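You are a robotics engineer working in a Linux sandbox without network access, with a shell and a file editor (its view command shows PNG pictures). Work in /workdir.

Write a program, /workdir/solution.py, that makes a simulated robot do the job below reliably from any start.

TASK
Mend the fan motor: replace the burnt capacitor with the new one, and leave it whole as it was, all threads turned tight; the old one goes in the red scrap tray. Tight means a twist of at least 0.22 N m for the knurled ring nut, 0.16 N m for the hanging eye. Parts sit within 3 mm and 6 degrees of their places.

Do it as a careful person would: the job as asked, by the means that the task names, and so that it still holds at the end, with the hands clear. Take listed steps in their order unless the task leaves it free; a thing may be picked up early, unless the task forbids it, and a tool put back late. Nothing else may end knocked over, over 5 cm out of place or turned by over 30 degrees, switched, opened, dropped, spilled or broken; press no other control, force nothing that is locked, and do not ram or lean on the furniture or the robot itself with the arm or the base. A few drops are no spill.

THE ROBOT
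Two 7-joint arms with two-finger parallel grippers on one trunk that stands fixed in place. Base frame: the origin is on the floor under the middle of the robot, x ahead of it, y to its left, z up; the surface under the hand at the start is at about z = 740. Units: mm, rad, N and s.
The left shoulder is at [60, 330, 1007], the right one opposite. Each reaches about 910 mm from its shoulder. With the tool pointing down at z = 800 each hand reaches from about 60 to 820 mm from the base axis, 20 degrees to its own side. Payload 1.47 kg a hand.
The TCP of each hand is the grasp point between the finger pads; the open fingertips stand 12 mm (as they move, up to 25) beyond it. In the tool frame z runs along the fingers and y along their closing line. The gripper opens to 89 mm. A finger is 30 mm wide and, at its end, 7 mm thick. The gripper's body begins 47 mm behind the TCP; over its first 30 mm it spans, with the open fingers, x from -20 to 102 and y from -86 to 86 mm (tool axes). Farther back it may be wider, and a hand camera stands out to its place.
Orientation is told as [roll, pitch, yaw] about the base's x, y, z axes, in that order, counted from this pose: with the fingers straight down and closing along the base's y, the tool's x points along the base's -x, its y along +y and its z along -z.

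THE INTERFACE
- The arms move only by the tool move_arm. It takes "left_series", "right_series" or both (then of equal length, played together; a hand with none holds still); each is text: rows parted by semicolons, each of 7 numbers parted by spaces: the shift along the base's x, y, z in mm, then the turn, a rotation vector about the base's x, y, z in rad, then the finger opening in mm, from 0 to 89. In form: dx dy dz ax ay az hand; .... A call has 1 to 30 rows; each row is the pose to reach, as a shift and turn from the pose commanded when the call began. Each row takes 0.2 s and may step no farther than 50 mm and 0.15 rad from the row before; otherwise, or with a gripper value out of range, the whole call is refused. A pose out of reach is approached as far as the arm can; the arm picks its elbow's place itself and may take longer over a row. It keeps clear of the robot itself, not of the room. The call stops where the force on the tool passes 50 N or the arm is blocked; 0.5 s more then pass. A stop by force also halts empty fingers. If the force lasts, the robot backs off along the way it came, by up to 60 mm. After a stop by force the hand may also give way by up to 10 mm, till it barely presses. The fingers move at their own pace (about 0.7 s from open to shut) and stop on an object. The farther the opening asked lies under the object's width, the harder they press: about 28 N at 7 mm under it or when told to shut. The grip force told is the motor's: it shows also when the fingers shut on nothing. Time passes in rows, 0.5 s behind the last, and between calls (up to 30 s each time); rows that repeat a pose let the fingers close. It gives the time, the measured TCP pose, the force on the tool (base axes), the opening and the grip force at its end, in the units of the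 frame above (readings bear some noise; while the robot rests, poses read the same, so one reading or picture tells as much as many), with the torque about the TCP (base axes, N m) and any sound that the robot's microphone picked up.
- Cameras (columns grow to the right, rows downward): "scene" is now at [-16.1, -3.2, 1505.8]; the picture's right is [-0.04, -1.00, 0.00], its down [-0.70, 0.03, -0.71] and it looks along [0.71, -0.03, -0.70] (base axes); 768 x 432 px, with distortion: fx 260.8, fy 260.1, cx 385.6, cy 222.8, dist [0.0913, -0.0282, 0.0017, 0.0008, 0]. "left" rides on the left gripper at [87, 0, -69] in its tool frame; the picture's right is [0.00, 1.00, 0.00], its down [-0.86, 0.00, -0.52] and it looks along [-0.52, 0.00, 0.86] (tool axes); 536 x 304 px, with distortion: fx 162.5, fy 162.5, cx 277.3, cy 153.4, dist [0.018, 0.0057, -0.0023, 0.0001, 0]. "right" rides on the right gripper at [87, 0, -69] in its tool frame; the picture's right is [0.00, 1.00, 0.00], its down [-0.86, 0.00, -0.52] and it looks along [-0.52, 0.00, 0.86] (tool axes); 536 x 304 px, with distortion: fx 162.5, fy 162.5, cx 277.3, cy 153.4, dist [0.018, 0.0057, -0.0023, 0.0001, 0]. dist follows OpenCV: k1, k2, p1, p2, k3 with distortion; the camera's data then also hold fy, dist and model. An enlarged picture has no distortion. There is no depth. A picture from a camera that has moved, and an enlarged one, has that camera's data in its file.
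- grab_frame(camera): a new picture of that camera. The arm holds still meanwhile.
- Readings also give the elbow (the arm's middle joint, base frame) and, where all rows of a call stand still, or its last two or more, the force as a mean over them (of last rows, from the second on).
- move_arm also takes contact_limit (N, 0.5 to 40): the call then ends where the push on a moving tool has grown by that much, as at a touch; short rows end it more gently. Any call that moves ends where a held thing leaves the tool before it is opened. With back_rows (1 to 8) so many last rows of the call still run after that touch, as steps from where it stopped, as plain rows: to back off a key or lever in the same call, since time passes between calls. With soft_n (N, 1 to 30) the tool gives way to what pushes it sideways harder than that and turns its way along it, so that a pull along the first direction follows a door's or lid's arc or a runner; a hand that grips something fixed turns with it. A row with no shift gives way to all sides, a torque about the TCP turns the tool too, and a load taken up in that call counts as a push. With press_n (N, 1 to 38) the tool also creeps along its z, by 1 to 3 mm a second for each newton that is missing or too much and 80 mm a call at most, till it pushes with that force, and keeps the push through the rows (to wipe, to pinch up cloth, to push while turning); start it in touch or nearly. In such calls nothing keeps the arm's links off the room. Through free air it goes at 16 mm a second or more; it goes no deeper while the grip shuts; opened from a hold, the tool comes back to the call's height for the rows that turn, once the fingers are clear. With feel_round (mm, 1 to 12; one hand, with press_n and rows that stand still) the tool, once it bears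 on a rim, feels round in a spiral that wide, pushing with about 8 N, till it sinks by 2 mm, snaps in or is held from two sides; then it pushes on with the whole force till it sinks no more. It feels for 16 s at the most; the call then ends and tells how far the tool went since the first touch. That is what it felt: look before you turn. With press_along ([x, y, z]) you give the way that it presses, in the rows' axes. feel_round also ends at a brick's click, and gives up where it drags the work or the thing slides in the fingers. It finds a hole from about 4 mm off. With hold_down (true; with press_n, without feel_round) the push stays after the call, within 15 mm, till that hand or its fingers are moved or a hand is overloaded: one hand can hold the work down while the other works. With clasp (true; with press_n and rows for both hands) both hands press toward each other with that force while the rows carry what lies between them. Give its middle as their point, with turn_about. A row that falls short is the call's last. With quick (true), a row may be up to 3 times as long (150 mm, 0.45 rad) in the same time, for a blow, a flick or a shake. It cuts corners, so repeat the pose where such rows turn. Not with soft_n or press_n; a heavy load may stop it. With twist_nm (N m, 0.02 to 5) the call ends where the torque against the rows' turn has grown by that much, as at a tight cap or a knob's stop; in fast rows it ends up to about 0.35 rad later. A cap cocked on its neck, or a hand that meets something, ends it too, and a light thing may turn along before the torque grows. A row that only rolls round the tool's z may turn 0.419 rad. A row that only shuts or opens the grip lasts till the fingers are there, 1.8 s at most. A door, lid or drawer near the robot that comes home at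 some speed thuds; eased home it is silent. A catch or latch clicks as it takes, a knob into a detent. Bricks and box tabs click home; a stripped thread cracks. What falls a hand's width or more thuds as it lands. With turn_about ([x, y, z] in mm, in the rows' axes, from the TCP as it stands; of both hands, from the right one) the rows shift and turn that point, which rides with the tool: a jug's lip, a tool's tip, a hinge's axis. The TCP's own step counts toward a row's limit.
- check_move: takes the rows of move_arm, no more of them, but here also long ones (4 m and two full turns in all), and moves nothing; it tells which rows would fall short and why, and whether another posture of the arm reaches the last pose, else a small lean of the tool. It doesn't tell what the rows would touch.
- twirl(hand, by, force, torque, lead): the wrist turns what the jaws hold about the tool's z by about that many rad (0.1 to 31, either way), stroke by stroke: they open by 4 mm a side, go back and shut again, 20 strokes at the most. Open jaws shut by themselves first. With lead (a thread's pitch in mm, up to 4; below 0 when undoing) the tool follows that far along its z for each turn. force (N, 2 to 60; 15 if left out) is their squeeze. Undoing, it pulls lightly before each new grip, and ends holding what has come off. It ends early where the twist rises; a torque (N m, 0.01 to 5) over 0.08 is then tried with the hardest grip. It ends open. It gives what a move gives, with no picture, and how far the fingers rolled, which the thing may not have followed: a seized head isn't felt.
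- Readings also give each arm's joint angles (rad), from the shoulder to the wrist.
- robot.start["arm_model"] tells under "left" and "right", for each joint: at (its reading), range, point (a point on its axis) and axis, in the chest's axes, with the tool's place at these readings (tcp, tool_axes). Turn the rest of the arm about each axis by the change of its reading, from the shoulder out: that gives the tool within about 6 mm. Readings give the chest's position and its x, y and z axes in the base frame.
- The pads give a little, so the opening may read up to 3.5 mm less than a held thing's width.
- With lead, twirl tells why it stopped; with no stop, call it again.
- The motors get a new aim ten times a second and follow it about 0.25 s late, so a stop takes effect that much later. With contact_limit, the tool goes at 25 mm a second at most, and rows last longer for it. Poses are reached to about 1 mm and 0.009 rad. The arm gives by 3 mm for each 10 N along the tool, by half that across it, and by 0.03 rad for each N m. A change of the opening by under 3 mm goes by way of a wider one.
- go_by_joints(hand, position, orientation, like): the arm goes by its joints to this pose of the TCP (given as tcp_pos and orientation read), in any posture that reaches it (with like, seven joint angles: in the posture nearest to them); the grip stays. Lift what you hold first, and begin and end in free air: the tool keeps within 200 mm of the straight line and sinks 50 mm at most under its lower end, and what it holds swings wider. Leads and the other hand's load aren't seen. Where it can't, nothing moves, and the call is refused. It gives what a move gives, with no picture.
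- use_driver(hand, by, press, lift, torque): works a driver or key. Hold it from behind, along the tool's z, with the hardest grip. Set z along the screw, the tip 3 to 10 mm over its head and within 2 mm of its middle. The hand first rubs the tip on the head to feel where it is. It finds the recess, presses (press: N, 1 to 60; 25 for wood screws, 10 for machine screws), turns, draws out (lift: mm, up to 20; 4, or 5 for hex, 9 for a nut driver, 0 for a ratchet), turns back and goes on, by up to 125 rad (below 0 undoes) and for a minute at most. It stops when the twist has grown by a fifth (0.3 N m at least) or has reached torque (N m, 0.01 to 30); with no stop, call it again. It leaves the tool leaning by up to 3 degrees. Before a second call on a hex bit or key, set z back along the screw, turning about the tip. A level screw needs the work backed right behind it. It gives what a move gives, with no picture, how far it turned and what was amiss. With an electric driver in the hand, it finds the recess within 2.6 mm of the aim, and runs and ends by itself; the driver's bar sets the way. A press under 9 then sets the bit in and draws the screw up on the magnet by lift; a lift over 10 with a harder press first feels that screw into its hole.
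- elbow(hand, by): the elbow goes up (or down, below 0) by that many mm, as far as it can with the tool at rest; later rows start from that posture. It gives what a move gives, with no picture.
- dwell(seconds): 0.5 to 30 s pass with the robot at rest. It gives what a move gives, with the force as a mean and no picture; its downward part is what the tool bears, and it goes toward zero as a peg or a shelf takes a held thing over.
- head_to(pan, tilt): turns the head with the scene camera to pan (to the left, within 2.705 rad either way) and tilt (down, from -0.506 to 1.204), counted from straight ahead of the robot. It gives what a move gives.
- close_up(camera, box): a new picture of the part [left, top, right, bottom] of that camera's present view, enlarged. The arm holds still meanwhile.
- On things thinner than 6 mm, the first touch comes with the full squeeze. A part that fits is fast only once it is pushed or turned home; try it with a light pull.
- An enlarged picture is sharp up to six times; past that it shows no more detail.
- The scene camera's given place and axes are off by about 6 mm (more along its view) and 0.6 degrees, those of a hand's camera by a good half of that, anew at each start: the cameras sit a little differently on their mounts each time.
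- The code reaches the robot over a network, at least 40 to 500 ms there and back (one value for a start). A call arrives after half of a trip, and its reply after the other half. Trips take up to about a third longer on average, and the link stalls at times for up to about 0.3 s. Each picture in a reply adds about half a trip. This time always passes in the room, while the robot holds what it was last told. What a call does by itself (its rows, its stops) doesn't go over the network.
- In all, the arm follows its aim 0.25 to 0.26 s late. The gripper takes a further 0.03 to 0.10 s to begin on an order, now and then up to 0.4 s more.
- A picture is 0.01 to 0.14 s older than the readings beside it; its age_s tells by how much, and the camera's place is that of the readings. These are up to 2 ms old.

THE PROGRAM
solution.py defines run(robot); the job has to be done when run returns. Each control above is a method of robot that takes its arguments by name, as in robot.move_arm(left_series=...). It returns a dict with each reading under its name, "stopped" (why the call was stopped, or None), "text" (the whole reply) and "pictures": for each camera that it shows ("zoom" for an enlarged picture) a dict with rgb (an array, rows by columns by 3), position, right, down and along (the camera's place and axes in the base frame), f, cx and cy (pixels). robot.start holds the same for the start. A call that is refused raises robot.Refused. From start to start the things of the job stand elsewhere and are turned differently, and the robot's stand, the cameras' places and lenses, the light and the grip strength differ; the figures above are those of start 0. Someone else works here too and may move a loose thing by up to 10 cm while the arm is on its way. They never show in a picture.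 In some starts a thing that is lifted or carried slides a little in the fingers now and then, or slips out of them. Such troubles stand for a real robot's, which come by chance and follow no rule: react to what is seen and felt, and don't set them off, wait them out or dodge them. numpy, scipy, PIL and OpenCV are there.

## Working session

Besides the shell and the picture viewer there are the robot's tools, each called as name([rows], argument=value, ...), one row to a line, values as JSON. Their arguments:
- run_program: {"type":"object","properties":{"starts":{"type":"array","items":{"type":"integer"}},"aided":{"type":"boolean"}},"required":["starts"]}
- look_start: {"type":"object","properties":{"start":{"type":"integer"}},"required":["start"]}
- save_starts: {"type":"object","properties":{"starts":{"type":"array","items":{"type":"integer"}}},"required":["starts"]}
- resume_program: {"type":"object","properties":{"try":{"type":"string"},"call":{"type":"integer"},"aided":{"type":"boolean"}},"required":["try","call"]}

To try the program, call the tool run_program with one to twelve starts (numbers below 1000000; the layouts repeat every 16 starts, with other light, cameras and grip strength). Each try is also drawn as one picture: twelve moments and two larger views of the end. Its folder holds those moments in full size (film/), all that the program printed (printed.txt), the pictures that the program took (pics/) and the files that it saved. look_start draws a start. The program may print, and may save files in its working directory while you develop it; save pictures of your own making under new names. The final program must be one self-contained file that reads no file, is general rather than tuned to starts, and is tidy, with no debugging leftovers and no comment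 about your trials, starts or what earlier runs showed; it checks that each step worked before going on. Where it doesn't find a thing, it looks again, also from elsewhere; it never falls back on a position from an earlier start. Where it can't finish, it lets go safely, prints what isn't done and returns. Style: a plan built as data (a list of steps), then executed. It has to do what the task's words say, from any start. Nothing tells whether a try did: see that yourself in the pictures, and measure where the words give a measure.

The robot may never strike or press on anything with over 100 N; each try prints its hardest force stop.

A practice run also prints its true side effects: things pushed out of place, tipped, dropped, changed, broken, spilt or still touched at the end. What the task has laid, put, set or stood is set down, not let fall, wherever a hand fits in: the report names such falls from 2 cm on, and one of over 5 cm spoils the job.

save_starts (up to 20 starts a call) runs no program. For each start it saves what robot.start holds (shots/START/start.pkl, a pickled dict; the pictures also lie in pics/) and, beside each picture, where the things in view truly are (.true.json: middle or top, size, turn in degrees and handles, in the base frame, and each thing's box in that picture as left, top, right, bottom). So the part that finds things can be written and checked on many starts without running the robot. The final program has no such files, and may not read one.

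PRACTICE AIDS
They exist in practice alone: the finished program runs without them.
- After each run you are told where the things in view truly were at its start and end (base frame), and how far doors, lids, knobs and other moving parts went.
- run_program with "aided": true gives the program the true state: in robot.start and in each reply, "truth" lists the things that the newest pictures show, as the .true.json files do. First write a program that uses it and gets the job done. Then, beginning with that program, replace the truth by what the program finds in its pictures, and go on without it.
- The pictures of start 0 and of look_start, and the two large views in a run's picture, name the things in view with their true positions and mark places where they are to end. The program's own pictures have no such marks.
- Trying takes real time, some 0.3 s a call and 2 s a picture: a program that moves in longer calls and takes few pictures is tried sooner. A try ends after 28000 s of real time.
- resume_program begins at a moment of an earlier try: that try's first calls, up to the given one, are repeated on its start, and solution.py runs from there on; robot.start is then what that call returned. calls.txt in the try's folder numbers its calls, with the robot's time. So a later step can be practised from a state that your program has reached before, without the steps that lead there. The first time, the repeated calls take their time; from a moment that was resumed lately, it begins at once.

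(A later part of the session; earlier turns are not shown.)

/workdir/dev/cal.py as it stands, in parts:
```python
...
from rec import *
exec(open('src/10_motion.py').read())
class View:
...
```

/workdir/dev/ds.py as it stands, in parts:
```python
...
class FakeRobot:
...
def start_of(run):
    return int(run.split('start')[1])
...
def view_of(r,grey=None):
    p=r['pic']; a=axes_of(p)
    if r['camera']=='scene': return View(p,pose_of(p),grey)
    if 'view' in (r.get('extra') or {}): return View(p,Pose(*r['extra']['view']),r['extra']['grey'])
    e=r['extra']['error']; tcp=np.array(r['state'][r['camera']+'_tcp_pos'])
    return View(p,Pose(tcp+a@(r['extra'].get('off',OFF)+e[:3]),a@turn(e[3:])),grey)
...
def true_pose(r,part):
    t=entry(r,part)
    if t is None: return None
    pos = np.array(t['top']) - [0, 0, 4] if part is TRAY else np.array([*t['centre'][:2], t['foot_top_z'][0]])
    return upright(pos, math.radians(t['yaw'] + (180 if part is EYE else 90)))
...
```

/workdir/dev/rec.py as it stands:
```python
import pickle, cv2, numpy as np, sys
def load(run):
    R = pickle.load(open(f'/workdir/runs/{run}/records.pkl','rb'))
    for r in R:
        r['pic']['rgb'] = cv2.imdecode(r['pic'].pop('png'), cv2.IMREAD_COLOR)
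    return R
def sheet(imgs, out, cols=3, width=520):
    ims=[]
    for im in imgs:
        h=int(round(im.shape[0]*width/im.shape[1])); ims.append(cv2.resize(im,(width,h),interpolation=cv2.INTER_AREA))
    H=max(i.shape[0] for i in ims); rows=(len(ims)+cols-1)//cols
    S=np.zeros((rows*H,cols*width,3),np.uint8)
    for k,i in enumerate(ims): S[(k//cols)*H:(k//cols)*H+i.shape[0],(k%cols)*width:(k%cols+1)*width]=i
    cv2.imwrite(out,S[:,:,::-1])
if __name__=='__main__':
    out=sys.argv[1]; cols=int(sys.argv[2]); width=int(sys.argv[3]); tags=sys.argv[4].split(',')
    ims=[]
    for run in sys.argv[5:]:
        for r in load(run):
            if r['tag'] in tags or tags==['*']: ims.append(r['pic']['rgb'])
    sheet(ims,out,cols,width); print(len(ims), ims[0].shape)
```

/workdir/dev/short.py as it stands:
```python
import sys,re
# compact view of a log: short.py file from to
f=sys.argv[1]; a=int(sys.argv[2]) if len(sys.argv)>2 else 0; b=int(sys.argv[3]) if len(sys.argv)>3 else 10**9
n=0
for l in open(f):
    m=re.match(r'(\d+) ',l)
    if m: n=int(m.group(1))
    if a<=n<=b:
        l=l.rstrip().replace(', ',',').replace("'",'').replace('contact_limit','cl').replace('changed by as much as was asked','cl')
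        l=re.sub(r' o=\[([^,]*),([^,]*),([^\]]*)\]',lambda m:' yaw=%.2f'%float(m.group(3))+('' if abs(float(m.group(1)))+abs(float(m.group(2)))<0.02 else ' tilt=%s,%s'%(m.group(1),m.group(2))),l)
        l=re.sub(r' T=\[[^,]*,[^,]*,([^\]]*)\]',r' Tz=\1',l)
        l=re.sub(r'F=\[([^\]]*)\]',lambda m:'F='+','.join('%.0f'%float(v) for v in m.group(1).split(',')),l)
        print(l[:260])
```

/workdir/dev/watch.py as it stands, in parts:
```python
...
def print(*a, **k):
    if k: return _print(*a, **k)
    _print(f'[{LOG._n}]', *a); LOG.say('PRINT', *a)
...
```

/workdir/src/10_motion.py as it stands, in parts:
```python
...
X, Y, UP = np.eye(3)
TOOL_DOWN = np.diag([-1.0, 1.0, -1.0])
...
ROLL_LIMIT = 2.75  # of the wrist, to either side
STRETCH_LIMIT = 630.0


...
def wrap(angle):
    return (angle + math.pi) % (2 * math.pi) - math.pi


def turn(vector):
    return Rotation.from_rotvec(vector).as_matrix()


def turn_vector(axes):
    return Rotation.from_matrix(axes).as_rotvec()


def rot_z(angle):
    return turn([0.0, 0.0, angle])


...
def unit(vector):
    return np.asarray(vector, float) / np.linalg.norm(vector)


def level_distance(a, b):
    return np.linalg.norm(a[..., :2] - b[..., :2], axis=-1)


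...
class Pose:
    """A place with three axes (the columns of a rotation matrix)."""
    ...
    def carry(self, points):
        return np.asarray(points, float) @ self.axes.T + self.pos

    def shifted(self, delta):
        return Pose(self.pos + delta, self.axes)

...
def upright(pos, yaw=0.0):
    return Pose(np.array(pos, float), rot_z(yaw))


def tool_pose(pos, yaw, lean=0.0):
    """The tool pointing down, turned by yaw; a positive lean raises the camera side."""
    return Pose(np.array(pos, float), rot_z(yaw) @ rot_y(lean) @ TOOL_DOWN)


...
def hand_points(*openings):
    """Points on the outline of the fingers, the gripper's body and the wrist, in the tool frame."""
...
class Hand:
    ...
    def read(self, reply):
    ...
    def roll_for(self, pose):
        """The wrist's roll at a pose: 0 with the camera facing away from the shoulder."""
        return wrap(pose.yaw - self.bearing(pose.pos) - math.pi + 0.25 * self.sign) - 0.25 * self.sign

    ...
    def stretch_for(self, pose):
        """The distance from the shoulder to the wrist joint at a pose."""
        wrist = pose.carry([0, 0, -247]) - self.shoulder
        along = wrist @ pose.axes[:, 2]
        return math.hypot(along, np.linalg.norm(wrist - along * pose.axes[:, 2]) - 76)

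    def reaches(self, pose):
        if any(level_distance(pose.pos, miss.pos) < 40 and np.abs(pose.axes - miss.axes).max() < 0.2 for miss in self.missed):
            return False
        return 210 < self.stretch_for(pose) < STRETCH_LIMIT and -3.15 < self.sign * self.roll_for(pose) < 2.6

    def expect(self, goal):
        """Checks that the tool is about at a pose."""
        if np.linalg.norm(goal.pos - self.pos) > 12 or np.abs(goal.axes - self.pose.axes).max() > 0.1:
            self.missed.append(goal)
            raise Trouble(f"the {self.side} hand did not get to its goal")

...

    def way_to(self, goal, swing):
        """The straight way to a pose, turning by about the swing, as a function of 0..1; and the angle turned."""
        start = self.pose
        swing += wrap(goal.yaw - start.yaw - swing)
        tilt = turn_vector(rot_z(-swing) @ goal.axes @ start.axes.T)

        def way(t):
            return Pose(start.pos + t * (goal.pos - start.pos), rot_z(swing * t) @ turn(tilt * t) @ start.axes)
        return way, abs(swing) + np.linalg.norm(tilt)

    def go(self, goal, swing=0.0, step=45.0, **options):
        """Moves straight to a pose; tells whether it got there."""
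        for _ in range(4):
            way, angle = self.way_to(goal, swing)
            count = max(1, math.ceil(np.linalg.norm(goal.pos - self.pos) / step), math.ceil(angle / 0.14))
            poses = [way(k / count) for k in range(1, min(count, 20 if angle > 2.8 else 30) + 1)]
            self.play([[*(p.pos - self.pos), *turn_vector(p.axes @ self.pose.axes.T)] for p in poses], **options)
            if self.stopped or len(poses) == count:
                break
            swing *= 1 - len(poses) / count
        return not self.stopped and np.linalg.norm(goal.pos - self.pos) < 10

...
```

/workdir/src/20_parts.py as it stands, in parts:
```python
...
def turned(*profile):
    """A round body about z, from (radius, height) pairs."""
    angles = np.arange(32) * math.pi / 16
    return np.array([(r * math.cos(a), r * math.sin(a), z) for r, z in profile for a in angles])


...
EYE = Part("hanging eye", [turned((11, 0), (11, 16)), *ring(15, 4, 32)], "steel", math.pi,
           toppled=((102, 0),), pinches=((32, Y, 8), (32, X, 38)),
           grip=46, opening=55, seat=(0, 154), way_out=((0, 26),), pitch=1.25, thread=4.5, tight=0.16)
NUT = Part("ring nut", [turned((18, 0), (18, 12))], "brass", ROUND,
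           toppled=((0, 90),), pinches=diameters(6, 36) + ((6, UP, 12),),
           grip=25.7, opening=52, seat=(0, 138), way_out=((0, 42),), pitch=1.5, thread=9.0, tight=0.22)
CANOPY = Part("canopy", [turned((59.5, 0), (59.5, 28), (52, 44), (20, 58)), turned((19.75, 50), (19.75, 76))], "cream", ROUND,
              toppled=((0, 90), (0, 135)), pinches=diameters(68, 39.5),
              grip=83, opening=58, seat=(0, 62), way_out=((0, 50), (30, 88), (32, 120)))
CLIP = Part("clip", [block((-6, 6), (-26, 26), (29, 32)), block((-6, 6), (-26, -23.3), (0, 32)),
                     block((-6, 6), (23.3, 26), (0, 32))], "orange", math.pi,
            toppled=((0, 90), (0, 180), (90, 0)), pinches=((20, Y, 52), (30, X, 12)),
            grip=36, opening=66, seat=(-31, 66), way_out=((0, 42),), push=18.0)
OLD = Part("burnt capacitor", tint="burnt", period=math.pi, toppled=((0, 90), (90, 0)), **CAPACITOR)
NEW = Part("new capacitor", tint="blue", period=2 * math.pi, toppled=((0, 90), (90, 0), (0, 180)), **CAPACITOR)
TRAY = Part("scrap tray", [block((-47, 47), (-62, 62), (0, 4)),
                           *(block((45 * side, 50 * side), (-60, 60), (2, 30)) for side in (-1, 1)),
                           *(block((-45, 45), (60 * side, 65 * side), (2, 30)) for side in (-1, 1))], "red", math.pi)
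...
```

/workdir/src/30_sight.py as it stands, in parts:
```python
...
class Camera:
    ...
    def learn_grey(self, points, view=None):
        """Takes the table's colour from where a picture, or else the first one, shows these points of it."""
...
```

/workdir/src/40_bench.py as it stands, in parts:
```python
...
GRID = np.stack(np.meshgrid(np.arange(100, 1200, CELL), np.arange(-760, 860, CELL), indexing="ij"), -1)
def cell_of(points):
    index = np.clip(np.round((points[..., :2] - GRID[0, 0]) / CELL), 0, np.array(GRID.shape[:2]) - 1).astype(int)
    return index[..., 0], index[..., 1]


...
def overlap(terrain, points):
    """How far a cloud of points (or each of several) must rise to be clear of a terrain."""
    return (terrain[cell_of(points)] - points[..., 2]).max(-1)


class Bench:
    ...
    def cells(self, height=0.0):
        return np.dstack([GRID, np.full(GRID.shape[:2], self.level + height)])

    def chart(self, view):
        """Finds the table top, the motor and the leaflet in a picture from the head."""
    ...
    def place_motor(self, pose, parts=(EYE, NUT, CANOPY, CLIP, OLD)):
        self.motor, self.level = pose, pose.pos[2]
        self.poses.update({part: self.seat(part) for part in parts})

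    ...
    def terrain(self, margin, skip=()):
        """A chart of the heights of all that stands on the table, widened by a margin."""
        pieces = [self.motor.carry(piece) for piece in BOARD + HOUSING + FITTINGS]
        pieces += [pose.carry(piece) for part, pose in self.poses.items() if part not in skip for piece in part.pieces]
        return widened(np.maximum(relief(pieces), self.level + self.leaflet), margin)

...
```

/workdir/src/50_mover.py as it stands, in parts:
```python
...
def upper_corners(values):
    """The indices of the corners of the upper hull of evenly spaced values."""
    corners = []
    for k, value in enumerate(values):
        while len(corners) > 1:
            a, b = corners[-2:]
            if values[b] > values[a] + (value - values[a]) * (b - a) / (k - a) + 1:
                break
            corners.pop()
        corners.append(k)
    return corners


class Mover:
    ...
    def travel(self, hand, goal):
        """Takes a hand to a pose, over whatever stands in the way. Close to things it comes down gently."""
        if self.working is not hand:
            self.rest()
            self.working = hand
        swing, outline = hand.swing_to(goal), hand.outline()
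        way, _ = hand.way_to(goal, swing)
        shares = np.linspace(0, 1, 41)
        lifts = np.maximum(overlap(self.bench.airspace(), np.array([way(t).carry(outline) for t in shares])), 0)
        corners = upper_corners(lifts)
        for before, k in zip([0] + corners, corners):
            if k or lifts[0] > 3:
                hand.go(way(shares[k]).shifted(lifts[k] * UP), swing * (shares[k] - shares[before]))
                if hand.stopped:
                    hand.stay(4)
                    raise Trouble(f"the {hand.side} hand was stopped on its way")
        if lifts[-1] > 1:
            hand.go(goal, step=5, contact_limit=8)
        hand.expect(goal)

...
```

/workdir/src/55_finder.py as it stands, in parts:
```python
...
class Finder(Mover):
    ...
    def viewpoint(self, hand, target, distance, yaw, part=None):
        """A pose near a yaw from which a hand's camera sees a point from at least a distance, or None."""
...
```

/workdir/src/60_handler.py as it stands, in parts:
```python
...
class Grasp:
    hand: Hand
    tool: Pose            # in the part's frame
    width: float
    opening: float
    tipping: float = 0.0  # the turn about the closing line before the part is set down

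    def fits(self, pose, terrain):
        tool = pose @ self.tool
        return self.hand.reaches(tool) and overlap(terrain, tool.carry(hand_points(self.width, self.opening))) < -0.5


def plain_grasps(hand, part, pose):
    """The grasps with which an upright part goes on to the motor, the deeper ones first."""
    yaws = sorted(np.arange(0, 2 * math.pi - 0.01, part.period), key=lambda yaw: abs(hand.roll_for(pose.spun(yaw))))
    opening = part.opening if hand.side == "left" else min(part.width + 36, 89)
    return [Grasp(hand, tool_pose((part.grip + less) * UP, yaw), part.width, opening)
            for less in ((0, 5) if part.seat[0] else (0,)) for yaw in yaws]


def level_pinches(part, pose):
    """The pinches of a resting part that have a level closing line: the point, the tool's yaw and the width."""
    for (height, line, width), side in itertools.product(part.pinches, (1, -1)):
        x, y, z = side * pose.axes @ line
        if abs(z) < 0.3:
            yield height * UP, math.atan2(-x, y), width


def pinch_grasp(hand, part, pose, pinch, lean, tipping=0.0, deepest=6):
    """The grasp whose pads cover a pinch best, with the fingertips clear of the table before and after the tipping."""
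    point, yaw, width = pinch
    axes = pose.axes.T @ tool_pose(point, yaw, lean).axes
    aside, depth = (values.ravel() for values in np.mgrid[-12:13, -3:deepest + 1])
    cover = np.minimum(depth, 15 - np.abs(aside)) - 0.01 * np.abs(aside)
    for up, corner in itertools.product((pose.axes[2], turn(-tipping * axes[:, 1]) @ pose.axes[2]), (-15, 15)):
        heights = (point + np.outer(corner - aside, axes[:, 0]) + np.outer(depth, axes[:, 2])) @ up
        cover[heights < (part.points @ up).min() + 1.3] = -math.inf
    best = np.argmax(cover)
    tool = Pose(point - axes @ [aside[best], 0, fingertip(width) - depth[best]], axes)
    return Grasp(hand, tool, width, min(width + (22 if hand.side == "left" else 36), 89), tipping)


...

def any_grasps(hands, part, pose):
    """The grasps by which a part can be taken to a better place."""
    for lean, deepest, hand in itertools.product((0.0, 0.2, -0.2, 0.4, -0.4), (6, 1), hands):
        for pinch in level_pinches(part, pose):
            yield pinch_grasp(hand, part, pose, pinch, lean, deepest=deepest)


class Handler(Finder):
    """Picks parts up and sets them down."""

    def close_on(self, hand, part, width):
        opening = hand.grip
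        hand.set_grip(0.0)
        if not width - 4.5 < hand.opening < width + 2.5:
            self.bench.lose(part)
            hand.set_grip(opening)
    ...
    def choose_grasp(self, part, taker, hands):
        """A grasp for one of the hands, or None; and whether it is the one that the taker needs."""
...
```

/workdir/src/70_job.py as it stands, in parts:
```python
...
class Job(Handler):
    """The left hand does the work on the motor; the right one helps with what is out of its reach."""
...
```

```bash
cd /workdir; cat > dev/t_plan.py <<'EOF'
exec(open('/workdir/dev/ds.py').read())
run=sys.argv[1]
R=load(run); k=start_of(run)
job=Job(FakeRobot(k)); b=job.bench
r=[r for r in R if r['tag']=='survey'][-1]
v=view_of(r); v.grey=np.full(3,128.,np.float32)
job.head.learn_grey(b.cells()[40:175:4, 90:290:4].reshape(-1, 3), v)
b.chart(v)
for p in (NEW,TRAY): b.poses[p]=true_pose(r,p)
print(b.motor.pos,b.poses[NEW].pos,b.poses[NEW].yaw)
t=b.terrain(0)-740
im=cv2.applyColorMap(np.uint8(np.clip(t,0,255)),cv2.COLORMAP_JET); im[~b.free]//=2
im=cv2.resize(im[::-1,::-1],None,fx=2,fy=2,interpolation=cv2.INTER_NEAREST)
rgb=np.uint8(v.rgb)[:,:,::-1]; rgb=cv2.resize(rgb,(im.shape[1],rgb.shape[0]*im.shape[1]//rgb.shape[1]))
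cv2.imwrite('/tmp/a.png',np.vstack([im,rgb]))
pose=b.poses[NEW]
for g in list(plain_grasps(job.left,NEW,pose))+list(any_grasps(job.hands,NEW,pose))[:16]:
    tool=pose@g.tool
    print(g.hand.side,np.round(g.tool.pos,1),'w',g.width,'stretch %.0f roll %.2f'%(g.hand.stretch_for(tool),g.hand.roll_for(tool)),g.hand.reaches(tool),[round(float(overlap(b.terrain(m,[NEW]),tool.carry(hand_points(g.width,g.opening)))),1) for m in (12,4)])
EOF
python3 dev/t_plan.py 018_start2; python3 dev/short.py runs/018_start2/log.txt 28 50
```

```text
[604.  52. 740.] [ 685. -113.  740.] 0.5585053606381853
left [ 0.  0. 35.] w 38 stretch 690 roll -1.97 False [41.2, 18.8]
left [ 0.  0. 40.] w 38 stretch 690 roll -1.97 False [36.2, 13.8]
left [ 0.   0.  34.3] w 38 stretch 690 roll -1.97 False [41.9, 19.5]
left [ 0.   0.  34.3] w 38 stretch 690 roll 1.18 False [187.5, 165.1]
left [ 0.   0.  35.3] w 18 stretch 690 roll 2.75 False [119.3, 96.9]
left [ 0.   0.  35.3] w 18 stretch 690 roll -0.40 False [119.3, 96.9]
right [ 0.   0.  34.3] w 38 stretch 586 roll 3.37 False [41.9, 19.5]
right [ 0.   0.  34.3] w 38 stretch 586 roll 0.22 True [187.5, 165.1]
right [ 0.   0.  35.3] w 18 stretch 586 roll 1.80 True [119.3, 96.9]
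right [ 0.   0.  35.3] w 18 stretch 586 roll -1.35 True [119.3, 96.9]
left [ 0.   0.  39.3] w 38 stretch 690 roll -1.97 False [36.9, 14.5]
left [ 0.   0.  39.3] w 38 stretch 690 roll 1.18 False [182.5, 160.1]
left [ 0.   0.  40.3] w 18 stretch 690 roll 2.75 False [114.3, 91.9]
left [ 0.   0.  40.3] w 18 stretch 690 roll -0.40 False [114.3, 91.9]
right [ 0.   0.  39.3] w 38 stretch 586 roll 3.37 False [36.9, 14.5]
right [ 0.   0.  39.3] w 38 stretch 586 roll 0.22 True [182.5, 160.1]
right [ 0.   0.  40.3] w 18 stretch 586 roll 1.80 True [114.3, 91.9]
right [ 0.   0.  40.3] w 18 stretch 586 roll -1.35 True [114.3, 91.9]
28 t=51.4 l [12: -5.77 0.55 -0.87 -0.0032 0.0025 -1.6 89] p=[596.9,49.1,997.9] yaw=0.69 F=-0,-0,-0 Tz=-0.01 op=88.7 j7=-1.80
29 close_up  {camera: left,box: [205,114,341,191]}
   # EYE ERR [0.2,-0.2,-0.4] yaw 0 true tilt 0 at [600.0,50.0,920.0]
   # ===== search new capacitor
30 t=54.4 l [5: 25.3 -51.8 -20.3 -0.0889 0.0604 0.559 89] p=[622.9,-3.2,978.8] yaw=1.26 tilt=-0.002,0.107 F=-1,1,0 Tz=0.01 op=88.7 j7=-1.25
31 t=56.9 l [9: 46.4 -95.7 -122 -0.198 -0.0395 1.03 89] p=[670.3,-99.4,855.6] yaw=2.29 tilt=-0.002,0.297 F=-1,0,1 Tz=-0.01 op=88.7 j7=-0.19
32 close_up  {camera: left,box: [221,121,332,184]}
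33 t=58.3 l [2: -3.23 -1.62 10.7 0.0447 0.0318 -0.212 89] p=[666.5,-99.6,865.0] yaw=2.08 tilt=0.004,0.244 F=0,1,-1 Tz=0.02 op=88.7 j7=-0.41
34 t=59.7 l [3: -3.47 -3.45 2.02 0.0674 0.0208 -0.264 89] p=[661.9,-103.8,867.4] yaw=1.81 tilt=-0.005,0.177 F=-1,1,0 Tz=-0.04 op=88.7 j7=-0.67
35 t=60.8 l [15: -23.9 -11.8 -18.6 0.404 -0.257 -1.62 89] p=[658.3,-104.0,864.9] yaw=1.66 tilt=-0.007,0.136 F=-1,0,0 Tz=0.01 op=88.7 j7=-0.83
   # PRINT Trouble: the left hand did not get to its goal.
36 t=63.8 l [11: -0.334 -6.45 -9.12 -0.109 -0.0888 1.28 89] p=[657.7,-109.2,856.4] yaw=2.94 tilt=0.001,0.265 F=0,0,-1 Tz=0.0 op=88.7 j7=0.54
37 t=64.9 l [2: 0.214 -2.26 -15.7 -0.0009 -0.0228 0.2 89] p=[658.8,-112.0,840.6] yaw=3.13 tilt=0.001,0.288 F=1,0,0 Tz=0.0 op=88.7 j7=0.76
38 t=65.8 l [1: -0.917 -0.067 -13.2 0.0016 -0.0119 0.125 89] p=[658.8,-110.6,827.6] yaw=-3.02 tilt=-0.002,0.304 F=0,-0,-1 Tz=0.01 op=88.7 j7=0.91
39 close_up  {camera: left,box: [192,102,365,200]}
40 t=67.2 l [1: 0.818 2.04 13.9 0.0009 -0.0123 -0.0803 89] p=[658.1,-109.4,841.2] yaw=-3.10 tilt=-0.003,0.311 F=-0,0,1 Tz=-0.02 op=88.7 j7=0.83
41 t=70.6 l [13: 17.1 39.5 78.7 -0.177 -0.195 -1.52 89] p=[677.0,-71.9,920.9] yaw=1.65 tilt=-0.005,0.557 F=0,-1,-0 Tz=-0.01 op=88.7 j7=-1.02
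42 close_up  {camera: left,box: [223,124,335,187]}
   # FIT new capacitor 2 views [684.6,-112.8,740.1] tilt 0 levels [740.0] score 2.10 o 0.84 f 0.65 GOOD ERR [-0.4,0.2,0.1] yaw -0 true tilt 0 at [685.0,-113.0,754.0] cpu 4.2
   # ===== search scrap tray
43 t=79.0 l [14: -176 -134 -28.2 0.179 0.224 1.59 89] p=[497.4,-203.4,892.0] yaw=-3.02 tilt=0.0,0.299 F=-1,0,-0 Tz=0.01 op=88.7 j7=1.20
44 close_up  {camera: left,box: [149,70,408,217]}
45 t=82.5 l [12: 7.61 3.58 0.717 -0.0007 -0.0009 -1.61 89] p=[505.3,-202.5,893.3] yaw=1.65 tilt=0.002,0.297 F=-0,-0,-1 Tz=0.01 op=88.7 j7=-0.57
46 close_up  {camera: left,box: [149,74,404,219]}
   # FIT scrap tray 2 views [500.4,-200.2,740.1] tilt 0 levels [740.0] score 3.71 o 0.90 f 0.92 GOOD ERR [-0.6,-0.2,0.1] yaw 0 cpu 2.2
   # ===== put_aside hanging eye
47 t=87.0 l [6: 80.6 214 93.1 0.252 0.0097 -0.0616 55] p=[592.6,11.6,986.7] yaw=1.59 tilt=0.003,0.045 F=0,-0,-0 Tz=0.01 op=55.1 j7=-0.91
48 t=88.3 l [1: 7.57 38.2 0.498 0.045 -0.0025 -0.0161 55] p=[598.9,49.3,986.6] yaw=1.57 F=0,-0,0 Tz=0.0 op=55.1 j7=-0.97
49 t=91.1 l [10: 1.27 0.486 -46.5 -0.004 0.002 0.0009 55]{cl: 8} p=[596.5,52.3,940.4] yaw=1.57 F=-0,-1,-0 Tz=0.0 op=55.1 j7=-0.96
50 t=92.2 l [1: 2.93 -2.01 -0.242 0.004 0.0016 0.0007 55] p=[598.6,49.8,940.3] yaw=1.57 F=-0,0,-1 Tz=-0.01 op=55.1 j7=-0.96
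```

View /tmp/a.png

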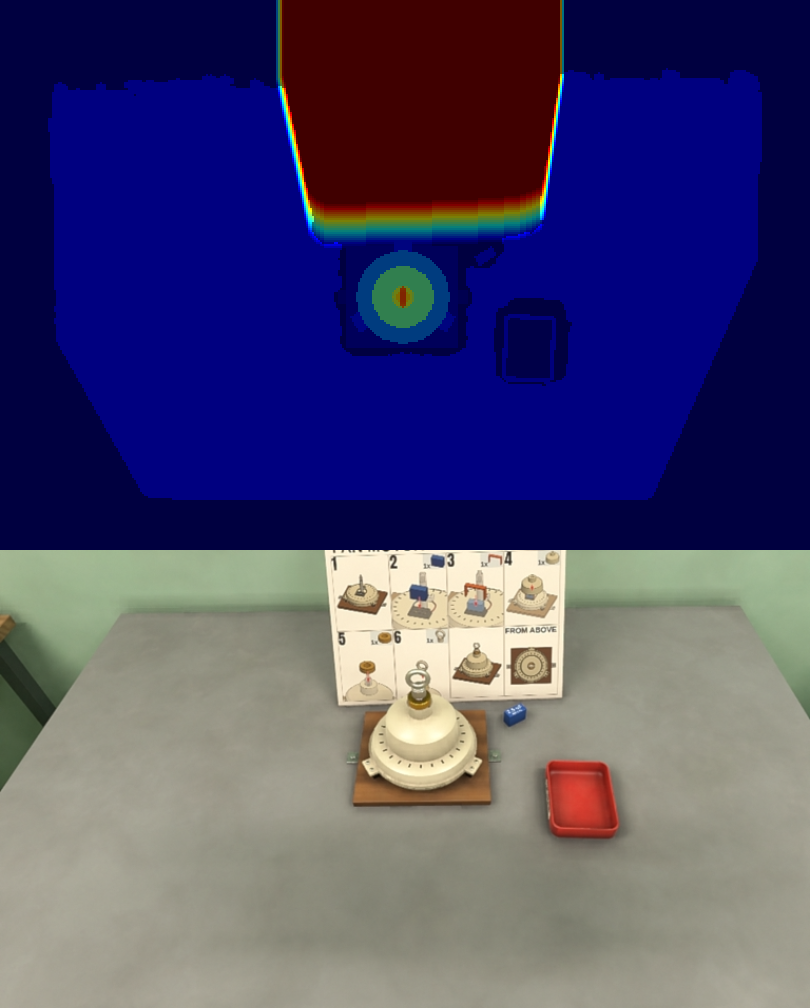

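```bash
cd /workdir; python3 - <<'EOF'
import json,glob
for k in range(16):
    f=glob.glob(f'shots/{k}/pics/*scene.true.json') or glob.glob(f'shots/{k}/**/*scene*.true.json',recursive=True)
    T=json.load(open(f[0]))
    if k==0: print([t['name'] for t in (T if isinstance(T,list) else T['things'])])
    for t in (T if isinstance(T,list) else T['things']):
        if 'leaf' in t['name'] or 'sheet' in t['name'] or 'instr' in t['name'] or t['name']=='new capacitor': print(k,{a:b for a,b in t.items() if a not in('box',)})
EOF
ls runs | grep -E "start(2|18|0|16)$"; grep -n "^   #" runs/017_start2/log.txt | head -40
```

```text
['canopy', 'new capacitor', 'knurled ring nut', 'hanging eye', 'fan scrap tray']
0 {'name': 'new capacitor', 'centre': [556.0, 76.0, 754.0], 'size': [38.0, 18.0, 28.0], 'yaw': -96.0, 'tilt': 0, 'foot_top_z': [740.0, 768.0]}
1 {'name': 'new capacitor', 'centre': [496.0, -126.0, 754.0], 'size': [38.0, 18.0, 28.0], 'yaw': -133.0, 'tilt': 0, 'foot_top_z': [740.0, 768.0]}
2 {'name': 'new capacitor', 'centre': [685.0, -113.0, 754.0], 'size': [38.0, 18.0, 28.0], 'yaw': -58.0, 'tilt': 0, 'foot_top_z': [740.0, 768.0]}
3 {'name': 'new capacitor', 'centre': [590.0, -130.0, 754.0], 'size': [38.0, 18.0, 28.0], 'yaw': -142.0, 'tilt': 0, 'foot_top_z': [740.0, 768.0]}
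4 {'name': 'new capacitor', 'centre': [600.0, 50.0, 754.0], 'size': [38.0, 18.0, 28.0], 'yaw': 164.0, 'tilt': 0, 'foot_top_z': [740.0, 768.0]}
5 {'name': 'new capacitor', 'centre': [480.0, 43.0, 754.0], 'size': [38.0, 18.0, 28.0], 'yaw': 42.0, 'tilt': 0, 'foot_top_z': [740.0, 768.0]}
6 {'name': 'new capacitor', 'centre': [451.0, 196.0, 754.0], 'size': [38.0, 18.0, 28.0], 'yaw': -114.0, 'tilt': 0, 'foot_top_z': [740.0, 768.0]}
7 {'name': 'new capacitor', 'centre': [390.0, 156.0, 754.0], 'size': [38.0, 18.0, 28.0], 'yaw': -159.0, 'tilt': 0, 'foot_top_z': [740.0, 768.0]}
8 {'name': 'new capacitor', 'centre': [675.0, -12.0, 754.0], 'size': [38.0, 18.0, 28.0], 'yaw': -18.0, 'tilt': 0, 'foot_top_z': [740.0, 768.0]}
9 {'name': 'new capacitor', 'centre': [703.0, -18.0, 754.0], 'size': [38.0, 18.0, 28.0], 'yaw': -9.0, 'tilt': 0, 'foot_top_z': [740.0, 768.0]}
10 {'name': 'new capacitor', 'centre': [583.0, 229.0, 754.0], 'size': [38.0, 18.0, 28.0], 'yaw': -73.0, 'tilt': 0, 'foot_top_z': [740.0, 768.0]}
11 {'name': 'new capacitor', 'centre': [464.0, 359.0, 754.0], 'size': [38.0, 18.0, 28.0], 'yaw': 61.0, 'tilt': 0, 'foot_top_z': [740.0, 768.0]}
12 {'name': 'new capacitor', 'centre': [720.0, -40.0, 754.0], 'size': [38.0, 18.0, 28.0], 'yaw': 133.0, 'tilt': 0, 'foot_top_z': [740.0, 768.0]}
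13 {'name': 'new capacitor', 'centre': [486.0, -32.0, 754.0], 'size': [38.0, 18.0, 28.0], 'yaw': -58.0, 'tilt': 0, 'foot_top_z': [740.0, 768.0]}
14 {'name': 'new capacitor', 'centre': [749.0, 51.0, 754.0], 'size': [38.0, 18.0, 28.0], 'yaw': -28.0, 'tilt': 0, 'foot_top_z': [740.0, 768.0]}
15 {'name': 'new capacitor', 'centre': [711.0, -26.0, 754.0], 'size': [38.0, 18.0, 28.0], 'yaw': -177.0, 'tilt': 0, 'foot_top_z': [740.0, 768.0]}
002_start0
003_start0
004_start0
005_start0
006_start0
007_start0
008_start0
009_start0
010_start0
011_start0
012_start0
012_start2
016_start16
016_start18
017_start2
018_start2
```

```bash
cd /workdir; python3 dev/short.py runs/017_start2/log.txt | grep -n " r \[" | head -40; grep -i -n "leaflet" dev/src_v1/*.py | head -20; cat runs/017_start2/printed.txt | head -20
```

```text
dev/src_v1/20_parts.py:76:LEAFLET_SLOPE, LEAFLET_HEIGHT = 2.8, 270.0
dev/src_v1/40_bench.py:9:    """What is known of the table: where it is free, and where the motor, the leaflet and the loose things are."""
dev/src_v1/40_bench.py:16:        self.leaflet = np.zeros(self.grid.shape[:2], np.float32)
dev/src_v1/40_bench.py:29:        """Finds the table top, the motor and the leaflet in a picture from the head."""
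dev/src_v1/40_bench.py:61:        self.leaflet = np.minimum(LEAFLET_SLOPE * depth, LEAFLET_HEIGHT).astype(np.float32)
dev/src_v1/40_bench.py:83:        leaflet = self.level + self.lookup(cv2.dilate(self.leaflet, np.ones((reach, reach))), points)
dev/src_v1/40_bench.py:84:        return (np.maximum(tops, leaflet) - points[..., 2]).max(-1)
Traceback (most recent call last):
  File "solution.py", line 1591, in run
    _run(LOG)
    ~~~~^^^^^
  File "solution.py", line 1496, in run
    if not carry_out(job, action, *arguments):
           ~~~~~~~~~^^^^^^^^^^^^^^^^^^^^^^^^^
  File "solution.py", line 1540, in carry_out
    LOG.tag = action.__name__ + ''.join(' ' + a.name for a in arguments); LOG.say('=====', LOG.tag)
                                                                          ~~~~~~~^^^^^^^^^^^^^^^^^^
  File "solution.py", line 1553, in say
    print('   #', *a, file=self._f, flush=True)
    ~~~~~^^^^^^^^^^^^^^^^^^^^^^^^^^^^^^^^^^^^^^
TypeError: print() got an unexpected keyword argument 'file'

During handling of the above exception, another exception occurred:

Traceback (most recent call last):
```

```bash
cd /workdir; python3 dev/rec.py /tmp/b.png 3 520 'search new capacitor,mount new capacitor' 018_start2
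```

```text
15 (306, 536, 3)
```

View /tmp/b.png

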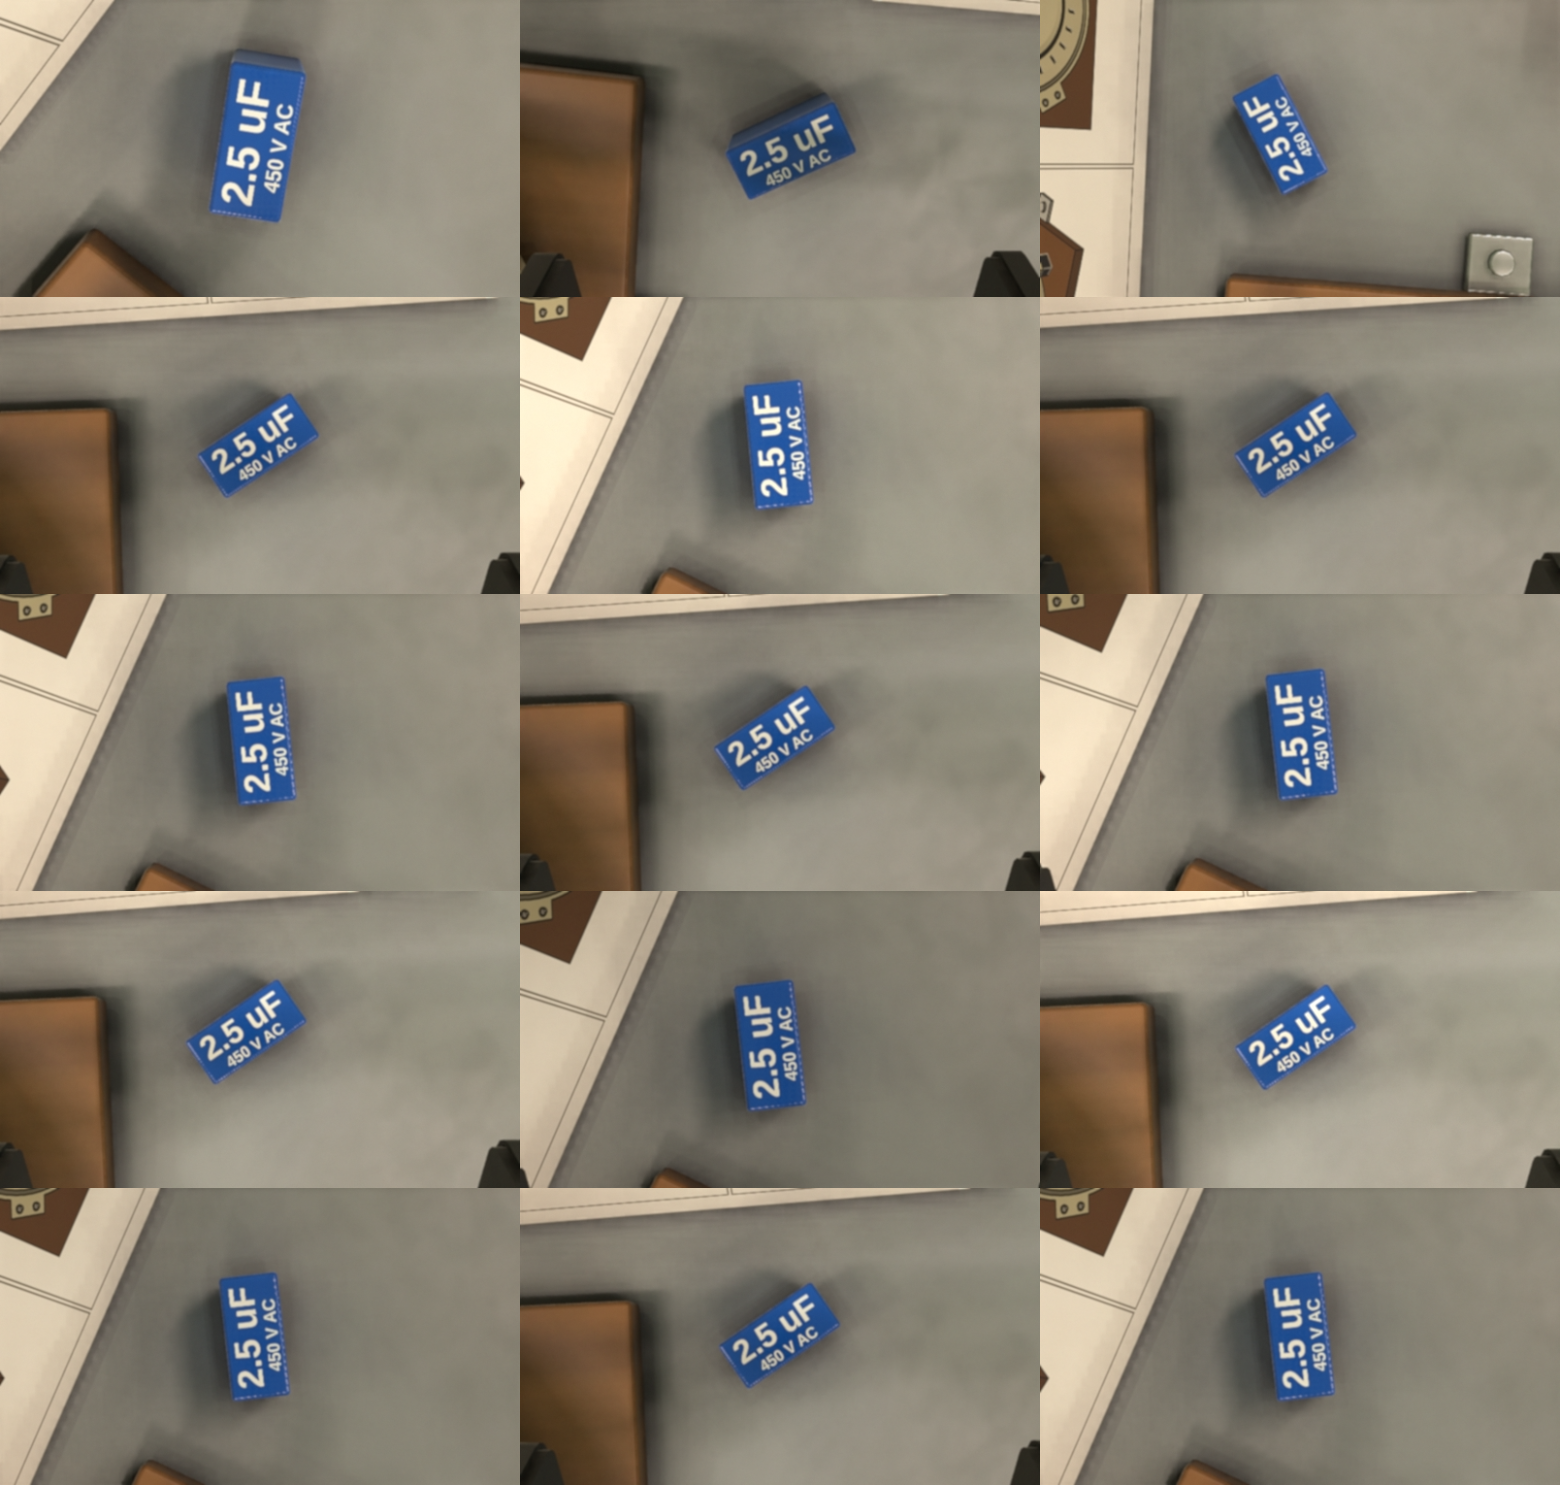

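```bash
cd /workdir; cat runs/016_start18/printed.txt | head; python3 dev/short.py runs/016_start18/log.txt | grep -E "^[0-9]+ t=[0-9.]+ r " | head -40
```

```text
TROUBLE in plug_in new capacitor : the new capacitor is out of reach
2 t=6.9 r [14: -74.5 -354 -68.4 -0 -0 -1.93 88.7] p=[269.4,-539.9,1148.2] yaw=-1.93 F=-0,-0,-0 Tz=0.02 op=88.7 j7=-1.43
```

```bash
cd /workdir; sed -n 33,37p runs/018_start2/calls.txt | cut -c1-400; grep -E "^3[45] " runs/018_start2/log.txt | cut -c1-500; cat >> dev/t_plan.py <<'EOF'
h=job.left
for p,o in (([670.3,-99.4,855.6],[-0.002,0.297,2.29]),([666.5,-99.6,865.0],[0.004,0.244,2.08]),([661.9,-103.8,867.4],[-0.005,0.177,1.81]),([658.3,-104.0,864.9],[-0.007,0.136,1.66]),([677.0,-71.9,920.9],[-0.005,0.557,1.65])):
    P=Pose(np.array(p),Rotation.from_euler('xyz',o).as_matrix()@TOOL_DOWN); print(h.stretch_for(P))
EOF
python3 dev/t_plan.py 018_start2 | tail -5; python3 - <<'EOF'
import pickle
s=pickle.load(open('/workdir/shots/2/start.pkl','rb'))
m=s['arm_model']['left']
print(m)
EOF
```

```text
33 58.3 s move_arm
34 59.7 s move_arm
35 60.8 s move_arm
36 63.8 s move_arm
37 64.9 s move_arm
34 t=59.7 l [3: -3.47 -3.45 2.02 0.0674 0.0208 -0.264 89] p=[661.9, -103.8, 867.4] o=[-0.005, 0.177, 1.815] F=[-0.7, 1.0, 0.4] T=[-0.01, 0.04, -0.04] op=88.7 j7=-0.67  
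35 t=60.8 l [15: -23.9 -11.8 -18.6 0.404 -0.257 -1.62 89] p=[658.3, -104.0, 864.9] o=[-0.007, 0.136, 1.655] F=[-1.1, 0.4, 0.3] T=[0.0, 0.02, 0.01] op=88.7 j7=-0.83  
606.4950047358147
621.4311998674011
640.1241144246183
647.6577638432595
599.4853035988659
{'at': [1.08821, -0.43441, -0.39741, 1.86488, -0.16458, 1.67953, -2.43526], 'range': [[-3.05433, 3.05433], [-2.02458, 2.05949], [-3.05433, 3.05433], [-0.05236, 3.15905], [-3.05433, 3.05433], [-1.65806, 3.10669], [-3.05433, 3.05433]], 'point': [[60.0, 330.0, 0.0], [60.0, 330.0, 0.0], [2.8, 439.2, 265.8], [41.2, 409.8, 286.2], [302.1, 203.8, 399.3], [302.1, 203.8, 399.3], [359.9, 154.5, 302.3]], 'axis': [[0.0, 0.0, -1.0], [0.8858, 0.464, 0.0], [0.1953, -0.3728, -0.9071], [0.6539, 0.7389, -0.1629], [-0.7562, 0.6453, -0.1084], [0.6491, 0.7607, -0.0001], [0.0002, -0.0001, 1.0]], 'slides': [False, False, False, False, False, False, False], 'tcp': [359.9, 154.5, 152.5], 'tool_axes': [[-1.0, 0.0001, 0.0002], [0.0001, 1.0, 0.0001], [-0.0002, 0.0001, -1.0]]}
```

```bash
cd /workdir; python3 - <<'EOF'
import re
p='src/10_motion.py'; s=open(p).read()
old=s[s.index("    def way_to(self, goal, swing):"):s.index("    def go(self, goal")]
new='''    def way_to(self, goal, swing):
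        """The straight way to a pose, rolling by about the swing, as a function of 0..1; and the angle turned."""
        start = self.pose
        tilt = Rotation.align_vectors([goal.axes[:, 2]], [start.axes[:, 2]])[0].as_rotvec()
        swing += wrap(-turn_vector(start.axes.T @ turn(-tilt) @ goal.axes)[2] - swing)

        def way(t):
            return Pose(start.pos + t * (goal.pos - start.pos), turn(tilt * t) @ start.axes @ rot_z(-swing * t))
        return way, abs(swing) + np.linalg.norm(tilt)

'''
s=s.replace(old,new)
s=s.replace('''    def expect(self, goal):''','''    def drawn_in(self, pose):
        """A pose, shifted toward the shoulder as far as it lies out of reach."""
        return pose.shifted(max(self.stretch_for(pose) - ARM_LENGTH, 0) * 1.15 * unit((self.shoulder - pose.pos) * [1, 1, 0]))

    def expect(self, goal):''')
s=s.replace("STRETCH_LIMIT = 630.0\n","ARM_LENGTH = 643.0  # from the shoulder to the wrist, nearly stretched\n")
s=s.replace("return 210 < self.stretch_for(pose) < STRETCH_LIMIT and","return 210 < self.stretch_for(pose) < ARM_LENGTH - 13 and")
open(p,'w').write(s)

p='src/50_mover.py'; s=open(p).read()
s=s.replace("hand.go(way(shares[k]).shifted(lifts[k] * UP), swing","hand.go(hand.drawn_in(way(shares[k]).shifted(lifts[k] * UP)), swing")
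s=s.replace("(k - a) + 1:","(k - a) + 4:")
open(p,'w').write(s)

p='src/60_handler.py'; s=open(p).read()
s=s.replace('''    tipping: float = 0.0  # the turn about the closing line before the part is set down

    def fits(self, pose, terrain):
        tool = pose @ self.tool
        return self.hand.reaches(tool) and overlap(terrain, tool.carry(hand_points(self.width, self.opening))) < -0.5
''','''    tipping: float = 0.0  # the turn about the closing line before the part is set down
    skew: float = 0.0     # how far the closing fingers turn the part on the table

    def fits(self, pose, terrain):
        tool = pose @ self.tool
        return self.hand.reaches(tool) and overlap(terrain, tool.carry(hand_points(self.width, self.opening))) < -0.5
''')
open(p,'w').write(s)
EOF
python3 -c "import scipy; print(scipy.__version__)"; ls runs | grep -E "^01[56]" | tr '\n' ' '; python3 - <<'EOF'
import sys; sys.path.insert(0,'/workdir/dev')
from rec import *
R=load('016_start16')
for r in R[:4]: print(r['n'],r['tag'],r['camera'],r['pic']['rgb'].shape,r['pic']['f'],r['pic']['along'])
EOF
```

```text
1.16.1
015_start1 015_start10 015_start14 015_start3 016_start16 016_start17 016_start18 016_start20 016_start21 016_start22 016_start23 016_start24 016_start25 016_start27 016_start28 016_start31 4 survey scene (435, 768, 3) 282.5 [ 0.6969  0.     -0.7172]
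5 survey scene (435, 768, 3) 530.2 [ 0.6969  0.     -0.7172]
7 measure_motor left (306, 536, 3) 343.9 [ 0.4623  0.2352 -0.855 ]
9 measure_motor left (306, 536, 3) 423.2 [ 0.22    0.7193 -0.659 ]
```

```bash
cd /workdir; python3 - <<'EOF'
p='src/60_handler.py'; s=open(p).read()
s=s.replace("    skew: float = 0.0     # how far the closing fingers turn the part on the table\n","")
s=s.replace('''def pinch_grasp(hand, part, pose, pinch, lean, tipping=0.0, deepest=6):''','''def pinch_grasp(hand, part, pose, pinch, lean, tipping=0.0, deepest=6, skew=0.0):''')
s=s.replace("axes = pose.axes.T @ tool_pose(point, yaw, lean).axes","axes = pose.axes.T @ tool_pose(point, yaw + skew, lean).axes")
s=s.replace('''min(width + (22 if hand.side == "left" else 36), 89), tipping)''','''min(width + (22 if hand.side == "left" else 36) + 30 * abs(skew), 89), tipping)''')
old=s[s.index("def any_grasps"):s.index("class Handler")]
new='''def any_grasps(hands, part, pose):
    """The grasps by which a part can be taken to a better place. A flat part turns to suit fingers that close askew."""
    choices = itertools.product((0.0, 0.2, -0.2, 0.4, -0.4, 0.6, -0.6), (0.0, 0.3, -0.3, 0.55, -0.55), (6, 1), hands)
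    for lean, skew, deepest, hand in sorted(choices, key=lambda choice: abs(choice[0]) + abs(choice[1])):
        for pinch in level_pinches(part, pose):
            if pinch[2] < 20 or not skew:
                yield pinch_grasp(hand, part, pose, pinch, lean, deepest=deepest, skew=skew)


'''
s=s.replace(old,new)
open(p,'w').write(s)
EOF
cat > dev/t_plan.py <<'EOF'
exec(open('/workdir/dev/ds.py').read())
rng=np.random.default_rng(0)
runs=sorted([os.path.basename(r) for r in glob.glob('/workdir/runs/01[56]_*')],key=lambda r:start_of(r)%16) if (os:=__import__('os')) else 0
for run in runs:
    R=load(run); k=start_of(run)
    job=Job(FakeRobot(k)); b=job.bench
    r=[r for r in R if r['tag']=='survey'][-1]
    v=view_of(r); v.grey=np.full(3,128.,np.float32)
    job.head.learn_grey(b.cells()[40:175:4, 90:290:4].reshape(-1, 3), v)
    b.chart(v)
    b.poses[TRAY]=true_pose(r,TRAY); p0=true_pose(r,NEW)
    b.place_motor(b.motor,()); [b.poses.pop(p) for p in (EYE,NUT,CANOPY,CLIP,OLD)]
    foot=GRID[(b.leaflet>1)]; 
    def test(pose):
        b.poses[NEW]=pose
        g,needed=job.choose_grasp(NEW,job.left,job.hands)
        if not g: return None
        vp=job.viewpoint(g.hand,pose.carry(NEW.middle),170,(pose@g.tool).yaw,NEW)
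        return g,needed,vp
    t0=time.time(); res=test(p0); t0=time.time()-t0
    d0=level_distance(foot,p0.pos).min()
    txt='NONE' if not res else f"{res[0].hand.side} needed={res[1]} w={res[0].width} lean={math.acos(-np.clip((p0@res[0].tool).axes[2,2],-1,1)):.1f} view={bool(res[2])}"
    bad=[];n=0
    while n<25:
        a=rng.uniform(0,2*np.pi); pose=upright(p0.pos+rng.uniform(60,100)*np.array([np.cos(a),np.sin(a),0]),p0.yaw+rng.uniform(-3,3))
        if b.terrain(25,[NEW])[cell_of(pose.pos)]>741: continue
        n+=1; res=test(pose)
        if not res or not res[2]: bad.append((*np.round(pose.pos[:2]).astype(int).tolist(),int(level_distance(foot,pose.pos).min()),'grasp' if not res else 'view'))
    print(k%16,b.motor.pos[:2],'leaflet x',foot[:,0].min(),'d %.0f'%d0,txt,'%.1fs'%t0,bad)
EOF
python3 dev/t_plan.py
```

```text
0 [704. 148.] leaflet x 796.0 d 271 left needed=True w=38 lean=0.0 view=True 0.0s []
1 [604. 156.] leaflet x 728.0 d 350 left needed=True w=38 lean=0.0 view=True 0.0s []
1 [596. 152.] leaflet x 720.0 d 336 left needed=True w=38 lean=0.0 view=True 0.0s [(565, -80, 252, 'grasp')]
2 [600.  48.] leaflet x 704.0 d 21 NONE 0.3s []
3 [708.  96.] leaflet x 852.0 d 274 left needed=False w=38 lean=0.0 view=True 0.2s []
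4 [608. 248.] leaflet x 672.0 d 166 left needed=True w=38 lean=0.0 view=True 0.0s []
5 [596. 212.] leaflet x 732.0 d 263 left needed=True w=38 lean=0.0 view=True 0.0s []
6 [660. 248.] leaflet x 732.0 d 289 left needed=False w=38 lean=0.0 view=True 0.2s []
7 [612. 200.] leaflet x 724.0 d 367 left needed=True w=38 lean=0.0 view=True 0.0s []
8 [608. 144.] leaflet x 756.0 d 105 left needed=True w=38 lean=0.0 view=True 0.0s []
9 [656. 192.] leaflet x 816.0 d 113 left needed=False w=18 lean=0.2 view=True 0.2s []
10 [712. 288.] leaflet x 784.0 d 217 left needed=True w=38 lean=0.0 view=True 0.0s []
11 [620. 244.] leaflet x 760.0 d 338 left needed=True w=38 lean=0.0 view=True 0.0s []
12 [708. 144.] leaflet x 784.0 d 148 right needed=False w=38 lean=0.2 view=True 0.2s [(752, -112, 149, 'grasp')]
14 [648. 212.] leaflet x 764.0 d 40 right needed=False w=38 lean=0.4 view=True 0.2s []
15 [652. 156.] leaflet x 768.0 d 82 left needed=False w=18 lean=0.2 view=True 0.1s []
```

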